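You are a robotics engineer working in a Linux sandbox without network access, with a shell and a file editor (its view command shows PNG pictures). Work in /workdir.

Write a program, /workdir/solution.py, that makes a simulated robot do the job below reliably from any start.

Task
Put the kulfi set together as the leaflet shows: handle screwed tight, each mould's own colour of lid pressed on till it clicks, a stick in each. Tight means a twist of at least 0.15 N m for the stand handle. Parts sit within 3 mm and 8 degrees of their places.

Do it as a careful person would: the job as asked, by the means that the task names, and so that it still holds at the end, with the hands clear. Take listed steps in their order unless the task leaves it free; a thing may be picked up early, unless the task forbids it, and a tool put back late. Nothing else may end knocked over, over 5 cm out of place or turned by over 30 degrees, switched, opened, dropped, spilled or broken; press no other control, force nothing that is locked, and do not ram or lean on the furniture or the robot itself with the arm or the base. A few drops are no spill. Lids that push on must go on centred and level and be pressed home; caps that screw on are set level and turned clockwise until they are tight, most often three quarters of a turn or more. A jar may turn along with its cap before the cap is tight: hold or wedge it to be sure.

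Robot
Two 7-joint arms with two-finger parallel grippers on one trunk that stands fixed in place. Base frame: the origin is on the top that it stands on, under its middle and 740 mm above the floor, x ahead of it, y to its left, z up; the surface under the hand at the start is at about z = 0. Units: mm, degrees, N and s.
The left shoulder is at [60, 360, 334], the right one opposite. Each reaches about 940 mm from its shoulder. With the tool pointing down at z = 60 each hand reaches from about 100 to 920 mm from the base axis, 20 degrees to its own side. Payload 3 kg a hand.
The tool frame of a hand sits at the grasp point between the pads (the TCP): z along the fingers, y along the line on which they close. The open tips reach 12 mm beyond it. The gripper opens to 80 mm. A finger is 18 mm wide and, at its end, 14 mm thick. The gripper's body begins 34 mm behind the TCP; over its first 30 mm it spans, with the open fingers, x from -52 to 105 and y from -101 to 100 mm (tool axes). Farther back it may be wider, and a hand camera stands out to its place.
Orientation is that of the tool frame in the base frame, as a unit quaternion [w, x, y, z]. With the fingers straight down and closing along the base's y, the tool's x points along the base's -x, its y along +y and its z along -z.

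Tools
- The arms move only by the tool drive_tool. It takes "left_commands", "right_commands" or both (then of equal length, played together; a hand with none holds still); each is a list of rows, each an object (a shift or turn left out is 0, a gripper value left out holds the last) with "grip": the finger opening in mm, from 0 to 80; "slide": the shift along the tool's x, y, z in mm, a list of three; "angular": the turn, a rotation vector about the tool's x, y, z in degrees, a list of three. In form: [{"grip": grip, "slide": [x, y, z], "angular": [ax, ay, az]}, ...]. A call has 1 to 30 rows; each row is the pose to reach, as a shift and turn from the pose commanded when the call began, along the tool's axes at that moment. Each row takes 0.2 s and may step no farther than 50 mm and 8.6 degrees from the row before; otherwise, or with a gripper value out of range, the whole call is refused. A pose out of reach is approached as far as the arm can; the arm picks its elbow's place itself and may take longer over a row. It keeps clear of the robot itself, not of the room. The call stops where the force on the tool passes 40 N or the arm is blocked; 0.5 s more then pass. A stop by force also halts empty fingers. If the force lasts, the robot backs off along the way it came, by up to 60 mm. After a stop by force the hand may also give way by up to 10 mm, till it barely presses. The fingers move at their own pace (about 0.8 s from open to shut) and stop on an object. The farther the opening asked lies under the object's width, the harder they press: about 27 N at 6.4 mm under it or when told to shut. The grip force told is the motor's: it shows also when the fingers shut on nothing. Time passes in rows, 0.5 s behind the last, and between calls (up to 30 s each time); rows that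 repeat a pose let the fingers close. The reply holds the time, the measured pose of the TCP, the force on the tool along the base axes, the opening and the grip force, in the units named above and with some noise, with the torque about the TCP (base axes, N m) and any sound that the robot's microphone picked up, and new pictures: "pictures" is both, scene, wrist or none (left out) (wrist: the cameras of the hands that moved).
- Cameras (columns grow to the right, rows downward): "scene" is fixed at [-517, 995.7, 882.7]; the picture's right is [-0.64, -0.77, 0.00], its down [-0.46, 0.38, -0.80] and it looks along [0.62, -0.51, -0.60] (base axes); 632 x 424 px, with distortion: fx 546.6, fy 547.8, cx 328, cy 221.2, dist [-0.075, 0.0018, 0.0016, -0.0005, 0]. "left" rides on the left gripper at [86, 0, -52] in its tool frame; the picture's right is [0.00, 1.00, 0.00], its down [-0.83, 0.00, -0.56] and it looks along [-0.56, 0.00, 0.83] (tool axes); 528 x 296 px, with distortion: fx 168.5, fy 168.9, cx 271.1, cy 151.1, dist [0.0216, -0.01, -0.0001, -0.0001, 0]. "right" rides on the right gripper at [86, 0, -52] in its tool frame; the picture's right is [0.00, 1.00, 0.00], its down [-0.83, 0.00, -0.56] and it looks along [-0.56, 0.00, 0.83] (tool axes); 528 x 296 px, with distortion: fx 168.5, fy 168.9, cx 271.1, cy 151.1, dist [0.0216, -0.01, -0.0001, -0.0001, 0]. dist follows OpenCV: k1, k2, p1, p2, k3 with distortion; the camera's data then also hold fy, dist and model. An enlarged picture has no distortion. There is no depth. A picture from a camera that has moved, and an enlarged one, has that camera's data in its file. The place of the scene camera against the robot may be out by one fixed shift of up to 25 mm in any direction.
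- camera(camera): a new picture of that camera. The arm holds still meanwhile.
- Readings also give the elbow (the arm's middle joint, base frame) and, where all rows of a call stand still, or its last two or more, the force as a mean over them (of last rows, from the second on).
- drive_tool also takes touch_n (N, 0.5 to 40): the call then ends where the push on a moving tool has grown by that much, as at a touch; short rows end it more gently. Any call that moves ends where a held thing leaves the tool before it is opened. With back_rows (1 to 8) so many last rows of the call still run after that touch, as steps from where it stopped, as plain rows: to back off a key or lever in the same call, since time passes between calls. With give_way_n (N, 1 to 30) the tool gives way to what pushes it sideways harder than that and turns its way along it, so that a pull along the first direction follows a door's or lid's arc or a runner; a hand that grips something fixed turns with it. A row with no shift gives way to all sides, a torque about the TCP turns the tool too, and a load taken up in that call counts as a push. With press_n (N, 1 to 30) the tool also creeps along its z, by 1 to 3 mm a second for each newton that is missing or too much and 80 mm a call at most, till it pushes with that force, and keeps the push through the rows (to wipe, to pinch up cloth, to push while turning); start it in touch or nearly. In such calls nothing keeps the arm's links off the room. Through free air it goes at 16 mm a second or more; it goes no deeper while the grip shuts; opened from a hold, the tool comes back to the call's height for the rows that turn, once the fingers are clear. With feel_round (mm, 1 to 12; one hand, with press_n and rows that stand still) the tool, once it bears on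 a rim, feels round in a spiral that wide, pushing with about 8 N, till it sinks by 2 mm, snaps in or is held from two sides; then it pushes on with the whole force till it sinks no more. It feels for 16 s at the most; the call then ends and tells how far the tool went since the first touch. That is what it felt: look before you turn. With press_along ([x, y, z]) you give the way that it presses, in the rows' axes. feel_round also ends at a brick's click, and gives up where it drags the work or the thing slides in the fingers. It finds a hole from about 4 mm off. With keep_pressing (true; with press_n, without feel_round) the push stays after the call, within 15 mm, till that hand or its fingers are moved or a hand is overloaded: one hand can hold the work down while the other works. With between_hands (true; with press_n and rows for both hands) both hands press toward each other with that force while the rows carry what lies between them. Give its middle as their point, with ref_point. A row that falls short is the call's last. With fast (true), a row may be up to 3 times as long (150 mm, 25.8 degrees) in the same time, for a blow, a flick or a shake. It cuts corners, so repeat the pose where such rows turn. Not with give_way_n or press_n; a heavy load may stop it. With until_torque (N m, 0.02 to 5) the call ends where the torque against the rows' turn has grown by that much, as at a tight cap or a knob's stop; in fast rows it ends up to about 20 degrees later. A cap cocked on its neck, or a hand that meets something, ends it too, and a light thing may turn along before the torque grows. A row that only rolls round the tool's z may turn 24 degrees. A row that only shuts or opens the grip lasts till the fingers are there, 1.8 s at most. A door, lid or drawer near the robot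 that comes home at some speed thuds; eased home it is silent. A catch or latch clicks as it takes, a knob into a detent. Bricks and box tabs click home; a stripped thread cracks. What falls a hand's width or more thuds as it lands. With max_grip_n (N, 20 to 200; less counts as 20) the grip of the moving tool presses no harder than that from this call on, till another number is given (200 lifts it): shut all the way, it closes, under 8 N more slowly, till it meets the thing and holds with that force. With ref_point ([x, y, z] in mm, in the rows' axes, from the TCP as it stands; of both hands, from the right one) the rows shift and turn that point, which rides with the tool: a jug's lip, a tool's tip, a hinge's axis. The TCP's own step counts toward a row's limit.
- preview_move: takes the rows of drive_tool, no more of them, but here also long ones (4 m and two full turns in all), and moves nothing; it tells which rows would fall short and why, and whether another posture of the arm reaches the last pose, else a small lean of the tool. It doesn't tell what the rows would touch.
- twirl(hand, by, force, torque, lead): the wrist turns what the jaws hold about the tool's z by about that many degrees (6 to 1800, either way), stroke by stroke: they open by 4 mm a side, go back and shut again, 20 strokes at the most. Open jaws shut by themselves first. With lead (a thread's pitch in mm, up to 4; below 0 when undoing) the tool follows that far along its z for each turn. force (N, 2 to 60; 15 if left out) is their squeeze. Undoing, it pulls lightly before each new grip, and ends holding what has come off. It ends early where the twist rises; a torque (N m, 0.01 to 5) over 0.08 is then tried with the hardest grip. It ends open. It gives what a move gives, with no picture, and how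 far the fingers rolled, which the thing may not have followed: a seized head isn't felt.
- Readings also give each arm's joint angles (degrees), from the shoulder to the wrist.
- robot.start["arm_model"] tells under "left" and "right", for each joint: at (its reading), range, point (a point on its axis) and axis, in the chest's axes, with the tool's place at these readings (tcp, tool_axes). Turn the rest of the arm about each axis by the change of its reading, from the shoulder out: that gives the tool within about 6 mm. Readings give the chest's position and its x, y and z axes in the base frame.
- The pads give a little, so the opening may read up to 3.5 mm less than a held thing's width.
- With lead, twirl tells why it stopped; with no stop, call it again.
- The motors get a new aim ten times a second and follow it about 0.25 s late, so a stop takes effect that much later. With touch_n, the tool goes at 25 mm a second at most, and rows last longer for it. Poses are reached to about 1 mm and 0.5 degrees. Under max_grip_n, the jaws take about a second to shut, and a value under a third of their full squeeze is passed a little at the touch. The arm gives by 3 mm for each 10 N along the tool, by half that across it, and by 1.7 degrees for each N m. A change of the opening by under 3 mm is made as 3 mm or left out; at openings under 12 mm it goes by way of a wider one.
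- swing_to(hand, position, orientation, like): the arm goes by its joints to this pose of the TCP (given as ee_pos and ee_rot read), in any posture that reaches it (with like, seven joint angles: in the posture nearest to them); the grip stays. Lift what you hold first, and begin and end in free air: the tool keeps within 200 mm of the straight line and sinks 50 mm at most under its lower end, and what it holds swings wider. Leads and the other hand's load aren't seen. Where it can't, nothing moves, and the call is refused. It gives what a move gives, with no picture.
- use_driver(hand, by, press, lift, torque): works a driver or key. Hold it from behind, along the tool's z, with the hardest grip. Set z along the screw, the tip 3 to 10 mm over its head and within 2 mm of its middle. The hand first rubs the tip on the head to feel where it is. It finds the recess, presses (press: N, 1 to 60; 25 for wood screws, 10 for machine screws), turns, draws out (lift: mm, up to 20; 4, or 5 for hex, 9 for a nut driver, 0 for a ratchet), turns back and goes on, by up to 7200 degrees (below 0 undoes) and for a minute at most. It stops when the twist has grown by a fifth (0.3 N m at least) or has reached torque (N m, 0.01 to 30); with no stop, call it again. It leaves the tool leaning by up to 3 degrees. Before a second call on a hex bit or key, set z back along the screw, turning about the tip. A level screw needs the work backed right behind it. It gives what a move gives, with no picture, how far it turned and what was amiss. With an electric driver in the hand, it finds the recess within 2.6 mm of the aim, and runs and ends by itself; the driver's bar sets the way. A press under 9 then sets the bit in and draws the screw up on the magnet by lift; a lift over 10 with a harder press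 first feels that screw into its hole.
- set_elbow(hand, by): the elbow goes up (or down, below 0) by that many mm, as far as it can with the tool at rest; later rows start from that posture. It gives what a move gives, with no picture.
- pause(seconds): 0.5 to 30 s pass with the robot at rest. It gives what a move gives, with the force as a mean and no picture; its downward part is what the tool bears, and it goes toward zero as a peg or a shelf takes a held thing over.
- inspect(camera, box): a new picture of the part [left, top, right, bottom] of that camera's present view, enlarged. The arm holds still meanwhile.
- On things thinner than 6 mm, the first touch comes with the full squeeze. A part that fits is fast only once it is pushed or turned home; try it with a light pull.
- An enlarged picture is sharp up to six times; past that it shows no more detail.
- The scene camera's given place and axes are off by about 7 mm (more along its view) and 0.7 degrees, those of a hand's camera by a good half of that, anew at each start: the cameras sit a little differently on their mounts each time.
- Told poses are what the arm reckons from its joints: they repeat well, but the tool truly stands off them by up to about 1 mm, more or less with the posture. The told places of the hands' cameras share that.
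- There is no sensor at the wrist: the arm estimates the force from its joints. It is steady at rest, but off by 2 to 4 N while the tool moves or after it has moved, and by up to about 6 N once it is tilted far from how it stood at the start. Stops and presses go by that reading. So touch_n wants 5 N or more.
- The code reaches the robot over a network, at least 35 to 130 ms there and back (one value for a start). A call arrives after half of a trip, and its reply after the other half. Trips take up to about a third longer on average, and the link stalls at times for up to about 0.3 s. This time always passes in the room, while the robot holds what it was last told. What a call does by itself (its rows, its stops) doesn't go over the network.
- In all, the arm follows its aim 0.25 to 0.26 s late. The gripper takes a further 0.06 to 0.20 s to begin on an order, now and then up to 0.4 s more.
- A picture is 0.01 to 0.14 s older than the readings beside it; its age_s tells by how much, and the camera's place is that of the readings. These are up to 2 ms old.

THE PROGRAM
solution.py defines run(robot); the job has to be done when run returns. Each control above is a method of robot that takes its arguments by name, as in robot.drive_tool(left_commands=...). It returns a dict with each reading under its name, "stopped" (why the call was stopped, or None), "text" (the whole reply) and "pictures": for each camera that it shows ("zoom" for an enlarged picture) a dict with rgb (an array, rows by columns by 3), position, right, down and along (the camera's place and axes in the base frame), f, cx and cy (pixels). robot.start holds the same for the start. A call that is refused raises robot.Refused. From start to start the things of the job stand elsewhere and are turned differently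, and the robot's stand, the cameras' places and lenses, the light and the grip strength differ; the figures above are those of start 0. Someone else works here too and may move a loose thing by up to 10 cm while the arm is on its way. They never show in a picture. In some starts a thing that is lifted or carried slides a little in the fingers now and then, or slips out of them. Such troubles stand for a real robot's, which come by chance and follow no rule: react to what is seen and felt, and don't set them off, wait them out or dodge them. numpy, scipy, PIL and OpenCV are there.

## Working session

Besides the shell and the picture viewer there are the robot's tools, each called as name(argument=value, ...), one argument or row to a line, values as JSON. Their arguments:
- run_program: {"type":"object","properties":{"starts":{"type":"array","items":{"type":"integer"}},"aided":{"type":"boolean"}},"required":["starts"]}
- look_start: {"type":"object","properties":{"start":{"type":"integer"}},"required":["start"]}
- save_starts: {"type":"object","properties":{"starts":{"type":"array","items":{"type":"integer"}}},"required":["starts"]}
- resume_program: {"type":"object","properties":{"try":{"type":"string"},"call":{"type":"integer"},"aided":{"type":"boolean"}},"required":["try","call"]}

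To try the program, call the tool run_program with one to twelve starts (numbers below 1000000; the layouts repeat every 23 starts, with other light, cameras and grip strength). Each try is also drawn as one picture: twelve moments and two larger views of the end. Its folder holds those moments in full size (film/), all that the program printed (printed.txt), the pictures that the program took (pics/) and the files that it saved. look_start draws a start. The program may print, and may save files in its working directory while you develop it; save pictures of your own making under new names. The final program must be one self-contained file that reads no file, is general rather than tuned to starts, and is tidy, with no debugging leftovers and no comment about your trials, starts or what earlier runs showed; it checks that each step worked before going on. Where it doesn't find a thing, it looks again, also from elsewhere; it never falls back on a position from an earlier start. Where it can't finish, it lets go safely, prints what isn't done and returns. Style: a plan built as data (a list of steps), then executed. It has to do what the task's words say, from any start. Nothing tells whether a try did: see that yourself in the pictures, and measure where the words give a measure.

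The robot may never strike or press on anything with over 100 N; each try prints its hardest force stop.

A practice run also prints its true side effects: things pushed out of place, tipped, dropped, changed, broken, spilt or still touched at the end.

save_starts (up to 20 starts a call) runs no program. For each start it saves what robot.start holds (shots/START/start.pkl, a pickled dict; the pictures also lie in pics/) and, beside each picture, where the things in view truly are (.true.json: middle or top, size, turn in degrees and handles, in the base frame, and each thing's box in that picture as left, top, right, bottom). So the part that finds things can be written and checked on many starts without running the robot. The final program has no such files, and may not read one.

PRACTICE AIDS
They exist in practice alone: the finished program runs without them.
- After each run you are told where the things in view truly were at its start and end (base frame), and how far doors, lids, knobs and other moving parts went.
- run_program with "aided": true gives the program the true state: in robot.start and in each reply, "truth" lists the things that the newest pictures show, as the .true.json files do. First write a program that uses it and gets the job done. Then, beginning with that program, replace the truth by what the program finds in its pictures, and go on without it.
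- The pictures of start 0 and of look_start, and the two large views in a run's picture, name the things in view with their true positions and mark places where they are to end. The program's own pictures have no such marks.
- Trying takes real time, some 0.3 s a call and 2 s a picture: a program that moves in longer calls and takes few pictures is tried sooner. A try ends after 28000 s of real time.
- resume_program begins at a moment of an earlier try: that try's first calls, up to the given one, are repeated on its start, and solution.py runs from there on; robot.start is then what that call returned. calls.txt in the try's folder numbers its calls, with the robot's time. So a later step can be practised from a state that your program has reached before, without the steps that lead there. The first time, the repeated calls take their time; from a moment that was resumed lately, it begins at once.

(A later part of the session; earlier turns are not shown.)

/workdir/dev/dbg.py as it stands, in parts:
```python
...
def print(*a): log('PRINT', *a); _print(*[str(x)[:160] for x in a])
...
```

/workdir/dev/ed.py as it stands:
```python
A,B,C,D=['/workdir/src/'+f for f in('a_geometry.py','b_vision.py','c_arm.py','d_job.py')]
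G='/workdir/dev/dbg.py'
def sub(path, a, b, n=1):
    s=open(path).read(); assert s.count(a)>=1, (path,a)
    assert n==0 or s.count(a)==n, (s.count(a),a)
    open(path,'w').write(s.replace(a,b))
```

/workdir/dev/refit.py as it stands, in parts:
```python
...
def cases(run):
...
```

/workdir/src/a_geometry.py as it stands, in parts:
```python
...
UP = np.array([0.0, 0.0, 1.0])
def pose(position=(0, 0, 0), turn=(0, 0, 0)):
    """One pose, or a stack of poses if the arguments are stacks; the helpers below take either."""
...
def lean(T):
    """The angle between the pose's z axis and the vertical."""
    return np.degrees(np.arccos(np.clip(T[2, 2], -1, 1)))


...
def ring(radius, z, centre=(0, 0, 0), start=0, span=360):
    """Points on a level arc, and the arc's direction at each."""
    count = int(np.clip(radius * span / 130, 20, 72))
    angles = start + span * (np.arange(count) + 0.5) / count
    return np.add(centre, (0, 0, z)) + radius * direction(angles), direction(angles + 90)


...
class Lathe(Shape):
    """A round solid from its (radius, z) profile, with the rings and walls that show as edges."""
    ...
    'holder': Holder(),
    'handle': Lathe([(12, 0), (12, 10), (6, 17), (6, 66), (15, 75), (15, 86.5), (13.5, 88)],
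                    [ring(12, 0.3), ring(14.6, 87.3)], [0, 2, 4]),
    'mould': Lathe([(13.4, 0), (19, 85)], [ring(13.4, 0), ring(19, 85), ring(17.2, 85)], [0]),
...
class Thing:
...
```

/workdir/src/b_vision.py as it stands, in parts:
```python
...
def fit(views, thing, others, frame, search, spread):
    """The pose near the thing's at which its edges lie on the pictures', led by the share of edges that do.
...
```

```bash
cd /workdir && cat > /tmp/e.py <<'E'
import sys; sys.path.insert(0,'/workdir/dev')
from ed import *
sub(A, """Lathe([(12, 0), (12, 10), (6, 17), (6, 66), (15, 75), (15, 86.5), (13.5, 88)],
                    [ring(12, 0.3), ring(14.6, 87.3)], [0, 2, 4]),""", """Lathe([(13.5, 0), (13.5, 11), (6.1, 17), (6.1, 67), (15, 72.5), (15, 86), (13.3, 88)],
                    [ring(13.5, 0.1), ring(13.5, 11), ring(15, 72.5), ring(14.6, 87)], [0, 2, 4]),""")
E
python3 /tmp/e.py; cat > v/s1.py <<'E'
import sys; sys.path.insert(0,'/workdir/dev')
from refit import *
for run in ('020_start1','020_start5','020_start19'):
    first=None
    for k,f,v,th,others,truth,held in cases(run):
        if th.kind!='stick' or not held or truth is None: continue
        out=[]
        for search,spread in (((3,1,5,0,5,0),(1.2,.4,2,.4,2,.01)),((1.5,1,27,0,9,0),(1,.4,8,.4,2,.01))):
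            fr=f['frame']; t=Thing('stick',pose(fr[:3,3]-116*UP),'wood')
            t0=time.time(); q,T=fit([v],t,others,fr,search,spread)
            out.append(f"q {q:.2f} err {Thing('stick',T).middle-truth} lean {lean(T):.1f} {time.time()-t0:.1f}s")
        print(run,k,'true dz',round(truth[2]-(fr[2,3]-53.5)),' | '.join(out))
E
python3 v/s1.py
```

```text
020_start1 88 true dz 0 q 0.58 err [-0.   0.3 -2.5] lean 1.5 0.1s | q 0.59 err [ 0.3  0.2 -3.1] lean 1.4 0.1s
020_start1 95 true dz 1 q 0.69 err [-0.4  0.3 -1.6] lean 0.9 0.1s | q 0.65 err [  4.3   0.2 -22.3] lean 5.8 0.1s
020_start1 99 true dz -20 q 0.39 err [ 5.   0.8 21.6] lean 4.6 0.1s | q 0.45 err [ 8.4  1.  -0.3] lean 9.1 0.1s
020_start1 101 true dz -19 q 0.40 err [ 1.8  0.3 21. ] lean 6.1 0.1s | q 0.39 err [ 2.4  0.4 -1.1] lean 7.8 0.1s
020_start1 103 true dz -7 q 0.44 err [1.7 0.7 9.1] lean 4.1 0.1s | q 0.68 err [  1.9   0.8 -13.4] lean 5.5 0.1s
020_start1 105 true dz -8 q 0.57 err [-1.7  0.   9.8] lean 5.3 0.1s | q 0.52 err [-3.8 -0.1 17.5] lean 3.9 0.1s
020_start1 107 true dz -8 q 0.42 err [2.5 0.5 9.7] lean 5.0 0.1s | q 0.64 err [ 1.1  0.6 -9.8] lean 5.0 0.1s
020_start1 109 true dz -8 q 0.63 err [-2.1  0.5  8.8] lean 5.3 0.1s | q 0.63 err [-2.2  0.5  8.1] lean 5.7 0.1s
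020_start1 111 true dz -8 q 0.52 err [1.4 0.4 9.5] lean 2.8 0.1s | q 0.69 err [-0.3  0.4  4.7] lean 1.2 0.1s
020_start1 113 true dz -8 q 0.73 err [-1.6  0.5  8.8] lean 3.7 0.1s | q 0.73 err [-2.2  0.4 10.8] lean 3.5 0.1s
020_start1 118 true dz 1 q 0.85 err [-0.9  0.9 -2.5] lean 1.2 0.1s | q 0.85 err [-0.7  1.2 -3. ] lean 1.1 0.1s
020_start1 120 true dz 1 q 0.89 err [ 0.   1.2 -2.9] lean 5.8 0.1s | q 0.87 err [-0.7 -0.1  6.4] lean 3.5 0.1s
020_start1 122 true dz 0 q 0.83 err [-0.2  0.7  0.7] lean 0.2 0.1s | q 0.83 err [-0.3  0.6  0.9] lean 0.2 0.1s
020_start1 161 true dz 0 q 0.42 err [-4.4  8.3 -3.2] lean 2.3 0.1s | q 0.45 err [-4.7  8.7 -3.5] lean 2.3 0.1s
020_start5 83 true dz -1 q 0.64 err [1.5 0.4 1.1] lean 0.6 0.1s | q 0.64 err [1.4 0.4 1.2] lean 0.6 0.1s
020_start5 87 true dz 0 q 0.72 err [ 0.9 -0.1 -2.5] lean 1.9 0.1s | q 0.61 err [  5.1  -2.6 -22.8] lean 6.8 0.1s
020_start5 91 true dz 0 q 0.74 err [-0.7 -0.5  0.9] lean 2.2 0.1s | q 0.62 err [  4.6   0.3 -24.3] lean 8.8 0.1s
020_start5 95 true dz 1 q 0.58 err [ 1.5  0.1 -0.7] lean 0.6 0.1s | q 0.62 err [0.9 0.5 2.6] lean 0.3 0.1s
020_start19 83 true dz 0 q 0.42 err [ 1.5 -3.  -0.4] lean 3.0 0.1s | q 0.43 err [ 1.5 -3.  -0.5] lean 3.0 0.1s
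020_start19 85 true dz 0 q 0.45 err [-0.4 -1.2  0.5] lean 5.3 0.1s | q 0.39 err [-1.6  0.6  7.9] lean 3.3 0.1s
020_start19 87 true dz 0 q 0.47 err [ 0.  -0.7 -0.3] lean 0.1 0.1s | q 0.42 err [  2.4  -4.2 -19.2] lean 4.6 0.1s
020_start19 91 true dz 0 q 0.65 err [ 0.  -1.1 -2.2] lean 0.9 0.1s | q 0.66 err [ 0.3 -1.4 -2.9] lean 0.9 0.1s
020_start19 93 true dz 1 q 0.59 err [-0.1 -0.6 -0.5] lean 5.6 0.1s | q 0.65 err [-1.6  0.9  6.9] lean 3.4 0.1s
020_start19 95 true dz 1 q 0.65 err [-0.1 -0.6 -0.8] lean 0.1 0.1s | q 0.60 err [-0.3 -0.4  0.7] lean 0.2 0.1s
020_start19 99 true dz 0 q 0.54 err [ 4.8 -0.1  0.4] lean 4.8 0.1s | q 0.52 err [ 5.2 -0.1 -1.4] lean 5.4 0.1s
020_start19 107 true dz 0 q 0.64 err [-0.5 -0.9 -2.7] lean 0.9 0.1s | q 0.52 err [  2.5  -4.4 -22. ] lean 5.5 0.1s
```

```bash
cd /workdir; ls; ls src dev old v | head -120; cat src/a_geometry.py
```

```text
__pycache__
dev
old
pics
runs
shots
solution.py
src
start0
v
dev:
b1.py
build
dbg.py
e1.py
e10.py
e2.py
e3.py
e4.py
e5.py
e6.py
e7.py
e8.py
e9.py
ed.py
g1.py
g2.py
grid.py
h1.py
last
leaf.py
lib0.py
m1.py
m19.pkl
m2.py
m3.py
m4.py
mont.py
ranges.py
refit.py
sf.py
show
show2
st.py
sv.py
t1.py
t2.py
vis0.py

old:
a_geometry.py
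all.py
b_vision.py
c_arm.py
d_job.py

src:
a_geometry.py
all.py
b_vision.py
c_arm.py
d_job.py

v:
a.png
b.png
c.png
c1.py
d.png
h1.py
h2.py
m0.png
m1.png
m2.png
m3.png
s1.py
"""Put the kulfi set together as its leaflet shows.

The left arm does the work and its camera does the looking; the right arm is lifted out of the way.
Things are found by colour in wide pictures, then measured by fitting their edges in enlarged ones.
Lengths are in mm, angles in degrees, forces in N; a pose is a 4 x 4 matrix in the base frame.
"""
import functools
import itertools
from collections import namedtuple

import cv2
import numpy as np
from numpy.linalg import inv, norm
from scipy.ndimage import gaussian_filter1d
from scipy.optimize import least_squares
from scipy.spatial import ConvexHull
from scipy.spatial.transform import Rotation


class Trouble(Exception):
    """A step did not work out; the robot looks round and tries again."""


# ---------------------------------------------------------------------------------------- poses

UP = np.array([0.0, 0.0, 1.0])


def pose(position=(0, 0, 0), turn=(0, 0, 0)):
    """One pose, or a stack of poses if the arguments are stacks; the helpers below take either."""
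    position, turn = np.broadcast_arrays(position, turn)
    T = np.zeros(position.shape[:-1] + (4, 4))
    T[..., :3, :3] = Rotation.from_rotvec(turn.astype(float), degrees=True).as_matrix()
    T[..., :3, 3], T[..., 3, 3] = position, 1
    return T


def spin(angle):
    return pose(turn=np.multiply.outer(angle, UP))


def raised(T, height):
    return pose(np.multiply.outer(height, UP)) @ T


def moved(T, points):
    return points @ T[..., :3, :3].swapaxes(-1, -2) + (T[:3, 3] if T.ndim == 2 else T[:, None, :3, 3])


def unit(v):
    return v / (norm(v, axis=-1, keepdims=True) + 1e-9)


def direction(angle):
    a = np.radians(angle)
    return np.stack([np.cos(a), np.sin(a), 0 * a], -1)


def bearing(v):
    return np.degrees(np.arctan2(v[..., 1], v[..., 0]))


def wrapped(angle, middle=0.0, period=360.0):
    return (angle - middle + period / 2) % period + middle - period / 2


def lean(T):
    """The angle between the pose's z axis and the vertical."""
    return np.degrees(np.arccos(np.clip(T[2, 2], -1, 1)))


def upright(T):
    """The pose at the same place and heading, with its z axis straight up."""
    return pose(T[:3, 3], (0, 0, bearing(T[:3, 0])))


def ramp(x, low, high):
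    return np.clip((x - low) / (high - low), 0, 1)


# --------------------------------------------------------------------------------------- shapes

def ring(radius, z, centre=(0, 0, 0), start=0, span=360):
    """Points on a level arc, and the arc's direction at each."""
    count = int(np.clip(radius * span / 130, 20, 72))
    angles = start + span * (np.arange(count) + 0.5) / count
    return np.add(centre, (0, 0, z)) + radius * direction(angles), direction(angles + 90)


class Shape:
    """A solid in its own frame: `distance` is below zero inside, `bounds` are two opposite corners."""

    def outward(self, points):
        return unit(np.stack([self.distance(points + e) - self.distance(points - e) for e in 0.01 * np.eye(3)], -1))

    def skin(self):
        """Points about 3 mm apart on the surface, in no order."""
        axes = [np.arange(low - 1.4, high + 3, 3) for low, high in self.bounds.T]
        points = np.stack(np.meshgrid(*axes), -1).reshape(-1, 3)
        points = points[abs(self.distance(points) - 1) < 1.7]
        for _ in range(3):
            points = points - self.distance(points)[:, None] * self.outward(points)
        return np.random.default_rng(0).permutation(points)


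class Prism(Shape):
    """A convex outline in the x-z plane, drawn out from y0 to y1."""

    def __init__(self, outline, y0, y1):
        self.corners = np.array([(x, y, z) for x, z in outline for y in (y0, y1)], float)
        self.planes = np.unique(ConvexHull(self.corners).equations.round(6), axis=0)
        self.bounds = np.array([self.corners.min(0), self.corners.max(0)])

    def distance(self, points):
        return (points @ self.planes[:, :3].T + self.planes[:, 3]).max(-1)


def box(x0, x1, y0, y1, z0, z1):
    return Prism([(x0, z0), (x1, z0), (x1, z1), (x0, z1)], y0, y1)


class Lathe(Shape):
    """A round solid from its (radius, z) profile, with the rings and walls that show as edges."""

    def __init__(self, profile, rings=(), walls=()):
        self.radii, self.heights = np.array(profile, float).T
        self.section = np.array([(0, profile[0][1]), *profile, (0, profile[-1][1])], float)
        self.radius, self.height = self.radii.max(), self.heights[-1]
        self.bounds = np.array([(-self.radius, -self.radius, 0), (self.radius, self.radius, self.height)])
        self.rings, self.walls = list(rings), [(profile[k], profile[k + 1]) for k in walls]

    def distance(self, points):
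        r, z = np.hypot(points[..., 0], points[..., 1]), points[..., 2]
        gap = np.inf
        for (r0, z0), (dr, dz) in zip(self.section, np.diff(self.section, axis=0)):
            t = np.clip(((r - r0) * dr + (z - z0) * dz) / (dr * dr + dz * dz), 0, 1)
            gap = np.minimum(gap, np.hypot(r - r0 - t * dr, z - z0 - t * dz))
        return np.where(r < np.interp(z, self.heights, self.radii, left=0, right=0), -gap, gap)

    def stances(self):
        """How it can rest over the origin: upright, on its side with its top towards x, and upside down."""
        slope = np.degrees(np.arctan2(self.radius - self.radii[0], self.heights[self.radii.argmax()]))
        return [pose(), pose((-self.height / 2, 0, self.radii[0]), (0, 90 - slope, 0)),
                pose(self.height * UP, (0, 180, 0))]

    def edges(self, eye):
        """Edge points and edge directions for a camera at `eye`."""
        lines = list(self.rings)
        for (r0, z0), (r1, z1) in self.walls:
            grazing = (r0 + (r1 - r0) / (z1 - z0) * (eye[2] - z0)) / np.hypot(eye[0], eye[1])
            if abs(grazing) < 0.9:
                t = np.linspace(0.08, 0.92, int(np.clip((z1 - z0) / 4, 3, 20)))[:, None]
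                for side in (-1, 1):
                    out = direction(bearing(eye) + side * np.degrees(np.arccos(grazing)))
                    a, b = r0 * out + (0, 0, z0), r1 * out + (0, 0, z1)
                    lines.append((a + t * (b - a), unit(b - a) + 0 * t))
        return [np.concatenate(column) for column in zip(*lines)]


SEATS = [56 * direction(60.0 * k) for k in range(6)]


class Holder(Lathe):
    """A hub on a plate of six rings."""

    def __init__(self):
        rings = [ring(14, 22)]
        for k, seat in enumerate(SEATS):
            rings += [ring(17.15, 4, seat), ring(30.1, 4, seat, 60 * k - 85, 170)]
        super().__init__([(14, 0), (14, 22)], rings)
        self.radius = 86.1
        self.bounds[:, :2] = [[-self.radius], [self.radius]]

    def distance(self, points):
        x, y, z = np.moveaxis(points, -1, 0)
        to_seat = np.min([np.hypot(x - seat[0], y - seat[1]) for seat in SEATS], 0)
        in_plan = np.maximum(np.minimum(to_seat - 30.1, np.hypot(x, y) - 45), 17.15 - to_seat)
        return np.minimum(np.maximum(in_plan, abs(z - 2) - 2), super().distance(points))


SHAPES = {
    'base': Lathe([(77.8, 0), (77.8, 4.7), (10.5, 4.7), (10.5, 44), (7.5, 44), (7.5, 60), (3, 65), (3, 74)],
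                  [ring(77.8, 4.7, start=a, span=120) for a in (0, 120, 240)]
                  + [ring(15, 10.5, seat) for seat in SEATS]),
    'holder': Holder(),
    'handle': Lathe([(13.5, 0), (13.5, 11), (6.1, 17), (6.1, 67), (15, 72.5), (15, 86), (13.3, 88)],
                    [ring(13.5, 0.1), ring(13.5, 11), ring(15, 72.5), ring(14.6, 87)], [0, 2, 4]),
    'mould': Lathe([(13.4, 0), (19, 85)], [ring(13.4, 0), ring(19, 85), ring(17.2, 85)], [0]),
    'lid': Lathe([(21.9, 0), (21.9, 13), (6.8, 13), (6.8, 19.2)],
                 [ring(21.9, 0), ring(19.4, 0), ring(21.9, 13), ring(6.8, 19.2), ring(5.1, 19.2)], [0]),
    'stick': Lathe([(3, 0), (3, 125)], [ring(3, 0), ring(3, 125)], [0]),
    'block': box(-107, 107, -25, 25, 0, 39),
    'leaflet': Prism([(0, 0), (143, 280), (260, 280), (260, 0)], -220, 220),
    'leaflet foot': box(0, 40, -208, 208, 0, 10),
    'arm foot': Lathe([(95, 0), (95, 125), (70, 150), (70, 330)]),
    'arm heel': Prism([(-155, 0), (-155, 70), (-70, 130), (-30, 130), (-30, 0)], -85, 85),
    'pole': Lathe([(45, 0), (45, 100), (20, 100), (20, 520)]),
    'pole plate': box(-115, 78, -30, 30, 95, 135),
}
BLOCK_HOLES = [pose((34 * (k - 2.5), 0, 4)) for k in range(6)]


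class Thing:
    def __init__(self, kind, T, colour=None):
        self.kind, self.T, self.colour, self.shape = kind, T, colour, SHAPES[kind]

    def __str__(self):
        return f'{self.colour} {self.kind}' if self.kind in ('mould', 'lid') else self.kind

    @property
    def place(self):
        return self.T[:3, 3]

    @property
    def middle(self):
        return moved(self.T, self.shape.bounds.mean(0))

    @property
    def top(self):
        return moved(self.T, self.shape.height * UP)

    @property
    def heading(self):
        """The bearing of its x axis or, if it lies on its side, of its top end."""
        return bearing(self.T[:3, 2 if 45 < lean(self.T) < 135 else 0])

    @property
    def stands(self):
        """Whether it is upright on the table or in the block."""
        return lean(self.T) < 6 and self.place[2] < 7

    @property
    def skin(self):
        return moved(self.T, self.shape.skin)

    def resembles(self, other):
        return (self.kind, self.colour) == (other.kind, other.colour) and norm(self.middle - other.middle) < 15

    def distance(self, points):
        return self.shape.distance(moved(inv(self.T), points))

    def edges(self, eye):
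        points, tangents = self.shape.edges(moved(inv(self.T), eye))
        return moved(self.T, points), tangents @ self.T[:3, :3].T


SHOULDER = np.array([60.0, 360.0, 334.0])
FIXTURES = [Thing(kind, pose((60, y, 0))) for kind in ('arm foot', 'arm heel') for y in (360, -360)]
FIXTURES += [Thing('pole', pose()), Thing('pole plate', pose())]
PALM = [Prism([(-17, -34), (17, -34), (22, -60), (30, -90), (30, -110), (-30, -110), (-30, -90), (-22, -60)],
              -101, 101),
        box(-52, -28, -15, 15, -82, -42), box(-50, 50, -50, 50, -265, -110)]
CAMERA = Prism([(70, -55), (88, -43), (107, -70), (88, -95), (30, -105), (30, -88)], -15, 15)


@functools.lru_cache(None)
def fingers(gap):
    """The two fingers in the tool's frame."""
    return [box(-9, 9, side * gap / 2, side * (gap / 2 + thick), top, bottom)
            for side in (-1, 1) for thick, top, bottom in ((14.5, -9, 11.5), (20, -17, -9), (26, -34, -17))]


def distance_to(solids, points):
    return functools.reduce(np.minimum, (solid.distance(points) for solid in solids), np.inf)


def overlaps(thing, others):
    return np.min(distance_to(others, thing.skin[:300])) < -5


def rest_on_table(thing):
    """If the thing is seen very nearly in one of its stances on the table, take it to be exactly so."""
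    for stance in thing.shape.stances:
        turned = Thing(thing.kind, spin(thing.heading - Thing(thing.kind, stance).heading) @ stance)
        shift = thing.middle - turned.middle
        if abs(lean(stance) - lean(thing.T)) < 230 / max(thing.shape.height, 30) and abs(shift[2]) < 2.5:
            thing.T = pose(shift * (1, 1, 0)) @ turned.T
```

```bash
cd /workdir; cat src/b_vision.py
```

```text
# --------------------------------------------------------------------------------------- vision

class View:
    """A picture of the hand's camera, with the hand as it was when the picture was taken."""

    def __init__(self, picture, mount, in_hand, gap, table=None):
        self.picture, self.gap, self.table = picture, round(gap), table
        self.told = np.eye(4)
        self.told[:3] = np.transpose([picture[key] for key in ('right', 'down', 'along', 'position')])
        self.camera, self.hand = self.told @ mount, self.told @ inv(in_hand)
        self.size = np.array(picture['rgb'].shape[1::-1])

    def image(self):
        return cv2.GaussianBlur(self.picture['rgb'].astype(np.float32), (0, 0), 0.7)

    def colours(self):
        return colour_maps(self.image, self.table)

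    def free(self):
        """The part of the picture that the hand leaves free."""
        u, v = np.meshgrid(*(np.arange(4, side, 8) for side in self.size))
        free = self.in_sight(self.eye + 240 * self.rays(u.ravel(), v.ravel())).reshape(u.shape)
        return cv2.resize(cv2.erode(free.astype(np.float32), None), self.size.tolist())

    @property
    def eye(self):
        return self.camera[:3, 3]

    def rays(self, u, v):
        lens = self.picture
        return unit(np.stack([u - lens['cx'], v - lens['cy'], lens['f'] + 0 * u], -1)) @ self.camera[:3, :3].T

    def project(self, points):
        x, y, z = np.moveaxis(moved(inv(self.camera), points), -1, 0)
        x, y, lens = x / np.maximum(z, 1), y / np.maximum(z, 1), self.picture
        if 'dist' in lens:
            r2 = np.minimum(x * x + y * y, 4)
            stretch = 1 + r2 * (lens['dist'][0] + r2 * lens['dist'][1])
            x, y = x * stretch, y * stretch
        pixels = np.stack([lens['f'] * x + lens['cx'], lens.get('fy', lens['f']) * y + lens['cy']], -1)
        return np.where(z[..., None] > 1, pixels, -10)

    def shows(self, points):
        pixels = self.project(points)
        return ((pixels > 3) & (pixels < self.size - 4)).all(-1)

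    def sample(self, points, image, border=cv2.BORDER_CONSTANT):
        """The image's values at a 2-D array of points."""
        return cv2.remap(image, self.project(points).astype(np.float32), None, cv2.INTER_LINEAR, borderMode=border)

    def tinted(self, points, colour):
        """The picture's colours at the points, and a weight that is 1 where they match the given one."""
        image = np.dstack([self.image, self.colours[..., COLOURS.index(colour)]])
        values = self.sample(points, image, cv2.BORDER_REPLICATE)
        return values[..., :3], 0.3 + 0.7 * values[..., 3]

    def in_sight(self, points, owners=(), others=()):
        """Which points are not hidden by the hand, by the things that they lie on, or by others."""
        span = norm(self.eye - points, axis=1, keepdims=True)
        steps = np.minimum(np.r_[1:6, 7:span.max():3], span - 20)
        rays = points[:, None] + steps[..., None] * unit(self.eye - points)[:, None]
        clear = distance_to(fingers(self.gap) + PALM[:1], moved(inv(self.hand), rays)) > 1.5
        clear &= distance_to(owners, rays) > -0.3
        for other in others:
            if other.distance(rays[::4, ::4]).min() < 20:
                clear &= other.distance(rays) > 1.2
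        return clear.all(1)

    def outline(self, thing, others):
        """The visible edge points of a thing, and for each the direction across its edge."""
        points, tangents = thing.edges(self.eye)
        keep = self.shows(points) & self.in_sight(points, [thing], others)
        return points[keep], unit(np.cross(tangents, self.eye - points))[keep]

    def contrast(self, points, normals, colour):
        """How much of an edge of that colour the picture has at each point (0 to 1)."""
        (left, left_weight), (right, right_weight) = (self.tinted(points + s * normals, colour) for s in (-0.9, 0.9))
        difference = norm(left - right, axis=-1)
        return difference / (difference + 15) * np.maximum(left_weight, right_weight)

    def snap(self, points, normals, colour, reach):
        """How far along each normal the picture has its edge, and how sure that is (0 to 1)."""
        step = 0.1
        offsets = np.arange(-reach - 1, reach + 1.01, step)
        colours, weights = self.tinted(points[:, None] + offsets[:, None] * normals[:, None], colour)
        slope = norm(gaussian_filter1d(colours, 0.25 / step, axis=1, order=1), axis=2) / step
        peak = slope[:, 10:-10].argmax(1) + 10
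        before, top, after = (slope[np.arange(len(peak)), peak + k] for k in (-1, 0, 1))
        fraction = np.clip((before - after) / np.minimum(before - 2 * top + after, -1e-6) / 2, -1, 1)
        faint = 6 if colour == 'black' else 12
        sure = top ** 2 / (top ** 2 + faint ** 2) * (top >= np.maximum(before, after)) * weights.max(1)
        return offsets[peak] + step * fraction, sure


def fit(views, thing, others, frame, search, spread):
    """The pose near the thing's at which its edges lie on the pictures', led by the share of edges that do.

    `search` and `spread` each hold three shifts along and three turns about the axes of `frame`:
    how far to search, and how far the thing is likely to be off.
    """
    def outlines(by):
        trial = Thing(thing.kind, frame @ pose(by[:3], by[3:]) @ inv(frame) @ thing.T)
        found = [(view, *view.outline(trial, others)) for view in views]
        return trial.T, [outline for outline in found if len(outline[1]) >= 12]

    def in_frame(found):
        _, points, normals = zip(*found)
        return moved(inv(frame), np.concatenate(points)), np.concatenate(normals) @ frame[:3, :3]

    _, seen = outlines(np.zeros(6))
    if not seen:
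        return 0.0, thing.T
    levers = [1, 1, 1] + [np.radians(norm(np.cross(e, in_frame(seen)[0]), axis=1).max()) for e in np.eye(3)]
    ranges = [np.linspace(-s, s, 2 * int(np.ceil(s * lever / 1.5)) + 1) for s, lever in zip(search, levers)]
    trials = np.array(list(itertools.product(*ranges)))
    scores = []
    for batch in np.array_split(trials, len(trials) // 2000 + 1):
        shifts, score = frame @ pose(batch[:, :3], batch[:, 3:]) @ inv(frame), 0
        for view, points, normals in seen:
            few = slice(None, None, len(points) // 150 + 1)
            score += view.contrast(moved(shifts, points[few]), normals[few], thing.colour).mean(1) / len(seen)
        scores.append(score)
    doubt = 0.004 * norm(trials / spread, axis=1)
    by = trials[(np.concatenate(scores) - doubt).argmax()]

    for reach in (1.2, 0.8, 0.6):
        _, seen = outlines(by)
        if not seen:
            return 0.0, thing.T
        offsets, sure = np.hstack([view.snap(points, normals, thing.colour, reach) for view, points, normals in seen])
        points, normals = in_frame(seen)
        slopes = np.c_[normals, np.radians(np.cross(points - by[:3], normals))]
        stiffness, change = 1 / np.square(spread), np.zeros(6)
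        for _ in range(6):
            misfit = offsets - slopes @ change
            weights = sure / (1 + (misfit / (reach / 3)) ** 2) * 600 / len(points)
            change = np.linalg.solve(slopes.T * weights @ slopes + np.diag(stiffness),
                                     slopes.T * weights @ offsets - stiffness * by)
        by = by + change
    quality = (sure * (abs(offsets - slopes @ change) < 0.35)).mean()
    return quality, frame @ pose(by[:3], by[3:]) @ inv(frame) @ thing.T


def solve_mount(sightings):
    """The camera's offset from its told pose, from (view, holder pose) pairs of one standing holder."""
    seen = []
    for view, T in sightings:
        points, normals = view.outline(Thing('holder', T), [])
        offsets, sure = view.snap(points, normals, 'white', 0.6)
        rays = points + offsets[:, None] * normals - view.eye
        planes = unit(np.cross(rays, np.cross(normals, rays))) @ view.camera[:3, :3]
        seen.append((view.told, moved(inv(T), points), planes * sure[:, None]))

    def misfit(x):
        mount, T = pose(x[:3], x[3:6]), sightings[0][1] @ pose(x[6:9], x[9:])
        gaps = [(moved(inv(told @ mount) @ T, points) * planes).sum(1) for told, points, planes in seen]
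        return np.concatenate(gaps + [0.05 * x[:3], 0.3 * x[3:6]])

    x = least_squares(misfit, np.zeros(12), loss='soft_l1', f_scale=0.2).x
    return pose(x[:3], x[3:6])


COLOURS = ('pink', 'green', 'yellow', 'white', 'black', 'wood', 'table')


def colour_maps(image, table):
    """How well each pixel matches each of COLOURS (0 to 1), judged against the table's colour."""
    red, green, blue = np.moveaxis(np.log((image + 8) / (table + 8)), -1, 0)
    u, v, light = red - green, blue - green, (red + green + blue) / 3
    pink, yellow = ramp(u + v, 0.12, 0.24), ramp(0.25 * light - v, 0.27, 0.38) * ramp(u, -0.4, -0.25)
    plain = ramp(abs(u + v), 0.2, 0.1)
    maps = [pink, ramp(u, -0.3, -0.5) * ramp(u + v, -0.3, -0.5), yellow,
            ramp(v - u, 0.16, 0.28) * ramp(light, -0.1, 0.2) * plain,
            ramp(light, 0.1, -0.3) * ramp(v - u, 0.14, 0.28) * plain,
            ramp(0.4 * light - v, 0.1, 0.2) * ramp(u, -0.2, -0.12) * (1 - yellow),
            ramp(abs(u), 0.16, 0.1) * ramp(abs(v - 0.2 * light), 0.14, 0.08)]
    return np.stack(maps, -1).astype(np.float32)


class Overview:
    """Wide pictures merged into level layers of colour, in which the things are looked for."""
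    CELL = 3.0
    X, Y = np.meshgrid(np.arange(-300, 900, CELL), np.arange(-450, 1000, CELL), indexing='ij')

    def __init__(self, views):
        self.views = views
        floor = self.points(0)[150:290:4, 120:390:4]
        self.table = np.median(np.concatenate([view.sample(floor, view.image)[view.shows(floor)] for view in views]), 0)
        for view in views:
            view.table = self.table
        self.maps = [np.dstack([view.colours * view.free[..., None], view.free]) for view in views]
        self.layer, self.bare = functools.lru_cache(None)(self.layer), functools.lru_cache(None)(self.bare)

    def points(self, z):
        return np.stack([self.X, self.Y, z + 0 * self.X], -1)

    def layer(self, z):
        points = self.points(z)
        total = sum(np.dstack([view.sample(points, maps[..., :4].copy()), view.sample(points, maps[..., 4:].copy())])
                    for view, maps in zip(self.views, self.maps))
        return dict(zip(COLOURS, np.moveaxis(total[..., :-1] / (total[..., -1:] + 0.3), -1, 0).copy()))

    def match(self, thing, heights):
        """For each cell, how well the thing would fit there: its colour inside it, and none around it."""
        cells = int(norm(thing.shape.bounds, axis=1).max() / self.CELL) + 6
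        x, y = self.CELL * np.mgrid[-cells:cells + 1, -cells:cells + 1]
        score = 0
        for z in heights:
            inside = thing.distance(np.stack([x, y, z + 0 * x], -1)) < 0
            gap = self.CELL * cv2.distanceTransform((~inside).astype(np.uint8), cv2.DIST_L2, 5)
            around = (gap > 3.5) & (gap < 13)
            kernel = (inside / inside.sum() - around / around.sum()).astype(np.float32)
            score = score + cv2.filter2D(self.layer(z)[thing.colour], -1, kernel)
        return score / len(heights)

    def likeness(self, thing):
        """How well the thing's silhouette is filled with its colour, and its surround is not (0 to 1)."""
        total = seen = 0
        for view, maps in zip(self.views, self.maps):
            skin = thing.skin
            u, v = view.project(skin[view.shows(skin)]).round().astype(int).T
            inside = np.zeros(maps.shape[:2], np.uint8)
            inside[v, u] = 1
            inside = cv2.morphologyEx(inside, cv2.MORPH_CLOSE, None)
            around = cv2.dilate(inside, None, iterations=4) > cv2.dilate(inside, None)
            if len(u) > 0.7 * len(skin) and maps[v, u, -1].mean() > 0.7:
                colour = maps[..., COLOURS.index(thing.colour)]
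                total += colour[inside > 0].mean() * (1 - colour[around].mean()) ** 2
                seen += 1
        return total / (seen + 0.2)

    def guesses(self, kind, colour, stances, heights, taken):
        """The few places, clear of what is `taken`, where such a thing fits best; each with its likeness."""
        scores = np.array([self.match(Thing(kind, T, colour), heights) for T in stances])
        best = scores.max(0) * (self.bare(150) > 0.25)
        found = []
        for _ in range(40):
            i, j = np.unravel_index(best.argmax(), best.shape)
            if len(found) == 8 or best[i, j] < 0.12:
                break
            thing = Thing(kind, pose((self.X[i, j], self.Y[i, j], 0)) @ stances[scores[:, i, j].argmax()], colour)
            if not overlaps(thing, taken):
                found.append((self.likeness(thing), thing))
            best[np.hypot(self.X - self.X[i, j], self.Y - self.Y[i, j]) < 25] = 0
        return found

    def bare(self, radius):
        """For each cell, the share of bare table within `radius` of it."""
        disc = cv2.getStructuringElement(cv2.MORPH_ELLIPSE, (2 * int(radius / self.CELL) + 1,) * 2)
        return cv2.filter2D(self.layer(2)['table'], -1, disc.astype(np.float32) / disc.sum())




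class Hunt:
    """Looks for a part in any pose: the one in which its colour fills its outline in all views, and no more."""

    def __init__(self, kind, colour, views, others):
        self.kind, self.colour, self.others = kind, colour, others
        self.random, shape = np.random.default_rng(0), SHAPES[kind]
        self.centre, skin = pose(shape.bounds.mean(0)), shape.skin[:60]
        probes = np.concatenate([skin + depth * shape.outward(skin) for depth in (-1.5, 3)])
        self.probes = moved(inv(self.centre), probes)
        self.evidence = [self.weigh(view) for view in views]

    def weigh(self, view):
        """For each pixel: how far off the known things are, the match of colour, the way to unexplained colour."""
        depth, explained = np.full(view.size[::-1], 2000, np.float32), np.zeros(view.size[::-1], np.float32)
        for thing in self.others:
            skin = thing.skin[view.shows(thing.skin)]
            u, v = view.project(skin).round().astype(int).T
            np.minimum.at(depth, (v, u), norm(skin - view.eye, axis=1).astype(np.float32))
            if thing.colour in (self.colour, None):
                explained[v, u] = 1
        scale = view.picture['f'] / view.eye[2]
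        depth = cv2.erode(depth, None, iterations=int(np.ceil(1.3 * scale))) * (view.free > 0.5)
        explained = cv2.dilate(explained, None, iterations=int(np.ceil(3 * scale))) + (view.free < 0.5)
        match = view.colours[..., COLOURS.index(self.colour)] * np.where(explained, 0.7, 1)
        way = cv2.distanceTransform((match < 0.75).astype(np.uint8), cv2.DIST_L2, 3) / scale
        return view, np.dstack([depth, match, way]).astype(np.float32)

    def scores(self, frames, blur):
        points, total = moved(frames, self.probes), 0
        for view, maps in self.evidence:
            depth, match, way = np.moveaxis(view.sample(points, maps), -1, 0)
            match = np.maximum(match, np.exp(-way / blur))
            inside, around = np.split(np.where(norm(points - view.eye, axis=-1) > depth + 4, 0.6, match), 2, axis=1)
            total += 2 * inside.mean(1) - around.mean(1)
        return total / len(self.evidence) + 0.03 * np.minimum(points[:, :60, 2].min(1), 0)

    def seeds(self, count, allowed):
        """Frames turned any way, on the rays through unexplained colour; half of them near the table."""
        places = []
        for view, maps in self.evidence:
            v, u = np.nonzero(maps[..., 1] > 0.75)
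            if len(u):
                rays = view.rays(*self.random.choice(np.c_[u, v], 4 * count).T)
                heights = self.random.uniform(0, self.random.choice((22, 150), len(rays)))
                points = view.eye + rays * ((heights - view.eye[2]) / np.minimum(rays[:, 2], -0.1))[:, None]
                places += list(points[allowed(points)][:count // len(self.evidence)])
        places = np.reshape(places, (-1, 3))
        return pose(places, Rotation.random(len(places), self.random).as_rotvec(degrees=True))

    def guesses(self, allowed):
        """The few poses that fit best, as things, from places for which `allowed` holds."""
        frames = self.seeds(5000, allowed)
        if not len(frames):
            return []
        scores, lever = self.scores(frames, 10), np.radians(norm(self.probes, axis=1).max())
        for k, step in enumerate(np.geomspace(14, 0.6, 20)):
            frames = frames[np.argsort(-scores)[:max(24, 120 - 12 * k)]]
            noise = step * self.random.normal(size=(24, 6)) * self.random.random((24, 1))
            noise[0] = 0
            trials = frames[:, None] @ pose(noise[:, :3], noise[:, 3:] / lever)
            scores = self.scores(trials.reshape(-1, 4, 4), 0.7 * step).reshape(len(frames), -1)
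            frames, scores = trials[np.arange(len(frames)), scores.argmax(1)], scores.max(1)
        found = []
        for k in np.argsort(-scores):
            thing = Thing(self.kind, frames[k] @ inv(self.centre), self.colour)
            alike = any(thing.resembles(other) and lean(inv(other.T) @ thing.T) < 20 for other in found)
            if scores[k] > max(0.72, scores.max() - 0.2) and not alike and not overlaps(thing, self.others):
                found.append(thing)
        return found[:4]
```

```bash
cd /workdir; cat src/c_arm.py
```

```text
# -------------------------------------------------------------------------------------- the arm

def hand_pose(place, yaw, tilt=0.0):
    """The fingers point down; with a tilt above zero, the camera's side of the hand is lifted."""
    return pose(place, (0, 0, yaw)) @ pose(turn=(0, 180 + tilt, 0))


def polar(T):
    """Azimuth, radius and height about the shoulder; then yaw against the azimuth, roll and tilt."""
    out = T[:3, 3] - SHOULDER
    yaw, roll, pitch = Rotation.from_matrix(T[:3, :3]).as_euler('ZXY', degrees=True)
    return np.array([bearing(out), norm(out[:2]), T[2, 3], wrapped(yaw - bearing(out), -45), roll,
                     wrapped(pitch - 180)])


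def from_polar(c):
    T = pose(SHOULDER * (1, 1, 0) + c[1] * direction(c[0]) + (0, 0, c[2]))
    T[:3, :3] = Rotation.from_euler('ZXY', (c[0] + c[3], c[4], c[5] + 180), degrees=True).as_matrix()
    return T


def eased(steps):
    """Shares of a way that takes so many full steps, with a gentle start and stop."""
    count = int(np.ceil(steps)) + 2
    speeds = np.minimum(np.minimum(np.arange(count) + 1, count - np.arange(count)), 3)
    return np.cumsum(speeds) / speeds.sum()


def sweep(start, end, step=42.0, turn=7.5):
    """Poses from start to end, in an arc about the shoulder."""
    a, b = polar(start), polar(end)
    d = b - a
    length = norm([np.radians(d[0]) * max(a[1], b[1]), d[1], d[2]])
    angle = norm([d[0] + d[3], d[4], d[5]])
    return [from_polar(a + share * d) for share in eased(max(length / step, angle / turn))]


def leeway(T):
    """Roughly how far the elbow and the wrist's roll are from their limits; below zero if past them."""
    axis = T[:3, 2]
    heel = T[:3, 3] - 207 * axis
    to_elbow = SHOULDER + (0, 0, 300) - heel
    wrist = heel + 88 * unit(to_elbow - (to_elbow @ axis) * axis)
    roll = wrapped(bearing(T[:3, 1]) - 90 - bearing(heel - SHOULDER), -45)
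    span = norm(wrist - SHOULDER)
    return min(span - 218, 690 - span, 3 * (roll + 170), 3 * (80 - roll))


class Arm:
    """Drives one arm by absolute poses. `aim` is the pose commanded, `pose` the one measured."""

    def __init__(self, robot, side):
        self.robot, self.side = robot, side
        self.load = self.hold = None
        self.read(robot.start)
        self.aim, self.adrift = self.pose, True
        self.lens, self.mount = robot.start['pictures'][side], np.eye(4)
        self.in_hand = inv(self.pose) @ View(self.lens, self.mount, np.eye(4), self.gap).told

    def read(self, reply):
        w, x, y, z = reply[f'{self.side}_ee_rot']
        self.pose = pose(reply[f'{self.side}_ee_pos'], Rotation.from_quat((x, y, z, w)).as_rotvec(degrees=True))
        self.gap, self.joints = reply[f'{self.side}_finger_gap'], reply[f'{self.side}_joint angles']
        self.twist = reply[f'{self.side}_wrist_torque'][2]
        self.elbow, self.text = reply[f'{self.side}_elbow'][2], reply.get('text', '')
        if self.load:
            self.load.T = self.pose @ self.hold
        return reply.get('stopped')

    def rows(self, path):
        rows, last = [], np.zeros(3)
        for T in path:
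            step = inv(self.aim) @ T
            turn = Rotation.from_matrix(step[:3, :3]).as_rotvec(degrees=True)
            last = min(turn, turn - 360 * unit(turn), key=lambda option: norm(option - last))
            rows.append({'slide': step[:3, 3].tolist(), 'angular': last.tolist()})
        return rows

    def can_follow(self, path):
        rows = self.rows(path)[::-(len(path) // 30 + 1)][::-1]
        return 'fall short' not in self.robot.preview_move(**{f'{self.side}_commands': rows})['text']

    def drive(self, path, gap=None, **options):
        """Follow the poses, one a row. Returns why the arm stopped early, or None."""
        while path:
            rows = self.rows(path[:30])
            jumps = norm(np.diff([row['angular'] for row in rows], axis=0), axis=1) > 8.5
            rows = rows[:jumps.argmax() + 1] if jumps.any() else rows
            if gap is not None:
                rows[0]['grip'] = gap
            stopped = self.read(self.robot.drive_tool(**{f'{self.side}_commands': rows}, **options))
            self.aim, path = path[len(rows) - 1], path[len(rows):]
            if stopped or norm(self.aim[:3, 3] - self.pose[:3, 3]) > 12:
                self.aim, self.adrift = self.pose, True
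                return stopped or 'fell short'
        return None

    def follow(self, path, gap=None, **options):
        stopped = self.drive(path, gap, **options)
        if stopped:
            raise Trouble(f'the arm stopped: {stopped}')

    def move(self, goal, **options):
        self.follow(sweep(self.aim, goal), **options)

    def grip(self, gap, **options):
        self.read(self.robot.drive_tool(**{f'{self.side}_commands': [{'grip': gap}]}, **options))

    def settle(self):
        """Lift an elbow that has sagged. Where stops have left the arm's own aim off ours, command ours anew."""
        if self.elbow < 570:
            self.read(self.robot.set_elbow(hand=self.side, by=150))
        if self.adrift or norm(self.aim[:3, 3] - self.pose[:3, 3]) > 1.5:
            self.adrift = False
            x, y, z, w = Rotation.from_matrix(self.aim[:3, :3]).as_quat().tolist()
            self.read(self.robot.swing_to(hand=self.side, position=self.aim[:3, 3].tolist(),
                                          orientation=[w, x, y, z], like=list(self.joints)))

    def view(self, picture):
        return View(picture, self.mount, self.in_hand, self.gap)

    def look(self):
        return self.view(self.robot.camera(camera=self.side)['pictures'][self.side])

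    def look_at(self, things, margin=12):
        """An enlarged picture that holds the things."""
        wide = self.view(self.lens)
        wide.camera = self.pose @ self.in_hand @ self.mount
        pixels = wide.project(np.concatenate([thing.skin for thing in things]))
        low = np.clip(pixels.min(0) - margin, 0, wide.size - 50)
        high = np.clip(pixels.max(0) + margin, low + 50, wide.size)
        reply = self.robot.inspect(camera=self.side, box=[int(edge) for edge in (*low, *high)])
        return self.view(reply['pictures']['zoom'])


# ------------------------------------------------------------------------------------- planning

class Room:
    """Measures how near the hand, with its load, comes to things."""

    def __init__(self, things, gap, load=()):
        self.cloud = np.concatenate([thing.skin for thing in things])
        self.solids, self.load = fingers(round(gap)) + PALM + [CAMERA] + list(load), load
        self.corners = np.concatenate([part.corners for part in PALM + [CAMERA]] + [t.skin for t in load])

    def clearance(self, T):
        points = moved(inv(T), self.cloud)
        points = points[(abs(points - (0, 0, -70)) < (140, 120, 215)).all(1)]
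        return min(distance_to(self.solids, points).min(initial=30), moved(T, self.corners)[:, 2].min() - 3)

    def sight(self, T, target):
        """How near anything comes to the line from the hand's camera to the target."""
        line = moved(T, np.array([86.0, 0, -52])) - target
        along = np.clip((self.cloud - target) @ line / (line @ line), 0.15, 1)
        return norm(self.cloud - target - along[:, None] * line, axis=1).min()

    def rate(self, T, hover, target, least):
        """The cost of coming straight down to T: infinite if it can't be done with `least` to spare."""
        _, _, _, yaw, roll, tilt = polar(T)
        reach = min(leeway(T), leeway(raised(T, hover)))
        if reach < 0 or abs(roll) > 7 or not -55 < tilt < 68:
            return np.inf
        gap = self.clearance(T)
        if gap >= least:
            gap = min(gap, *(self.clearance(raised(T, height)) for height in (15, 35, hover)))
        if gap < least:
            return np.inf
        hidden = max(0, 14 - self.sight(raised(T, hover), target))
        return max(0, 10 - gap) + max(0, 25 - reach) / 6 + hidden / 4 + abs(yaw + 10) / 80 + abs(tilt) / 12

    def route(self, start, goal):
        """A way up, across and down that is clear of things and no higher than it has to be."""
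        a, b = polar(start), polar(goal)
        detours = [(0.5, 0.5, 0.5), (1, 0, 0), (0, 1, 1), (0.5, 0, 0), (0.5, 1, 1), (1, 0, 1), (0, 1, 0)]
        for margin, z in itertools.product((12, 3), np.arange(max(a[2], b[2]), 460, 20)):
            if min(self.clearance(raised(T, z - T[2, 3])) for T in (start, goal)) < margin:
                continue
            for around, out, turn in detours:
                via = a + (b - a) * (around, out, 0, turn, turn, turn)
                stops = [a, b] if around == out == turn else [a, via, b]
                stops = [from_polar(np.r_[c[:2], z, c[3:]]) for c in stops]
                across = (T for leg in zip(stops, stops[1:]) for T in sweep(*leg, 12, 5))
                if all(leeway(T) >= 0 and self.clearance(T) >= margin for T in across):
                    stops = [start] + stops + [goal]
                    return [T for p, q in zip(stops, stops[1:]) if not np.allclose(p, q, atol=1e-3)
                            for T in sweep(p, q)] or [goal]
        return None
```

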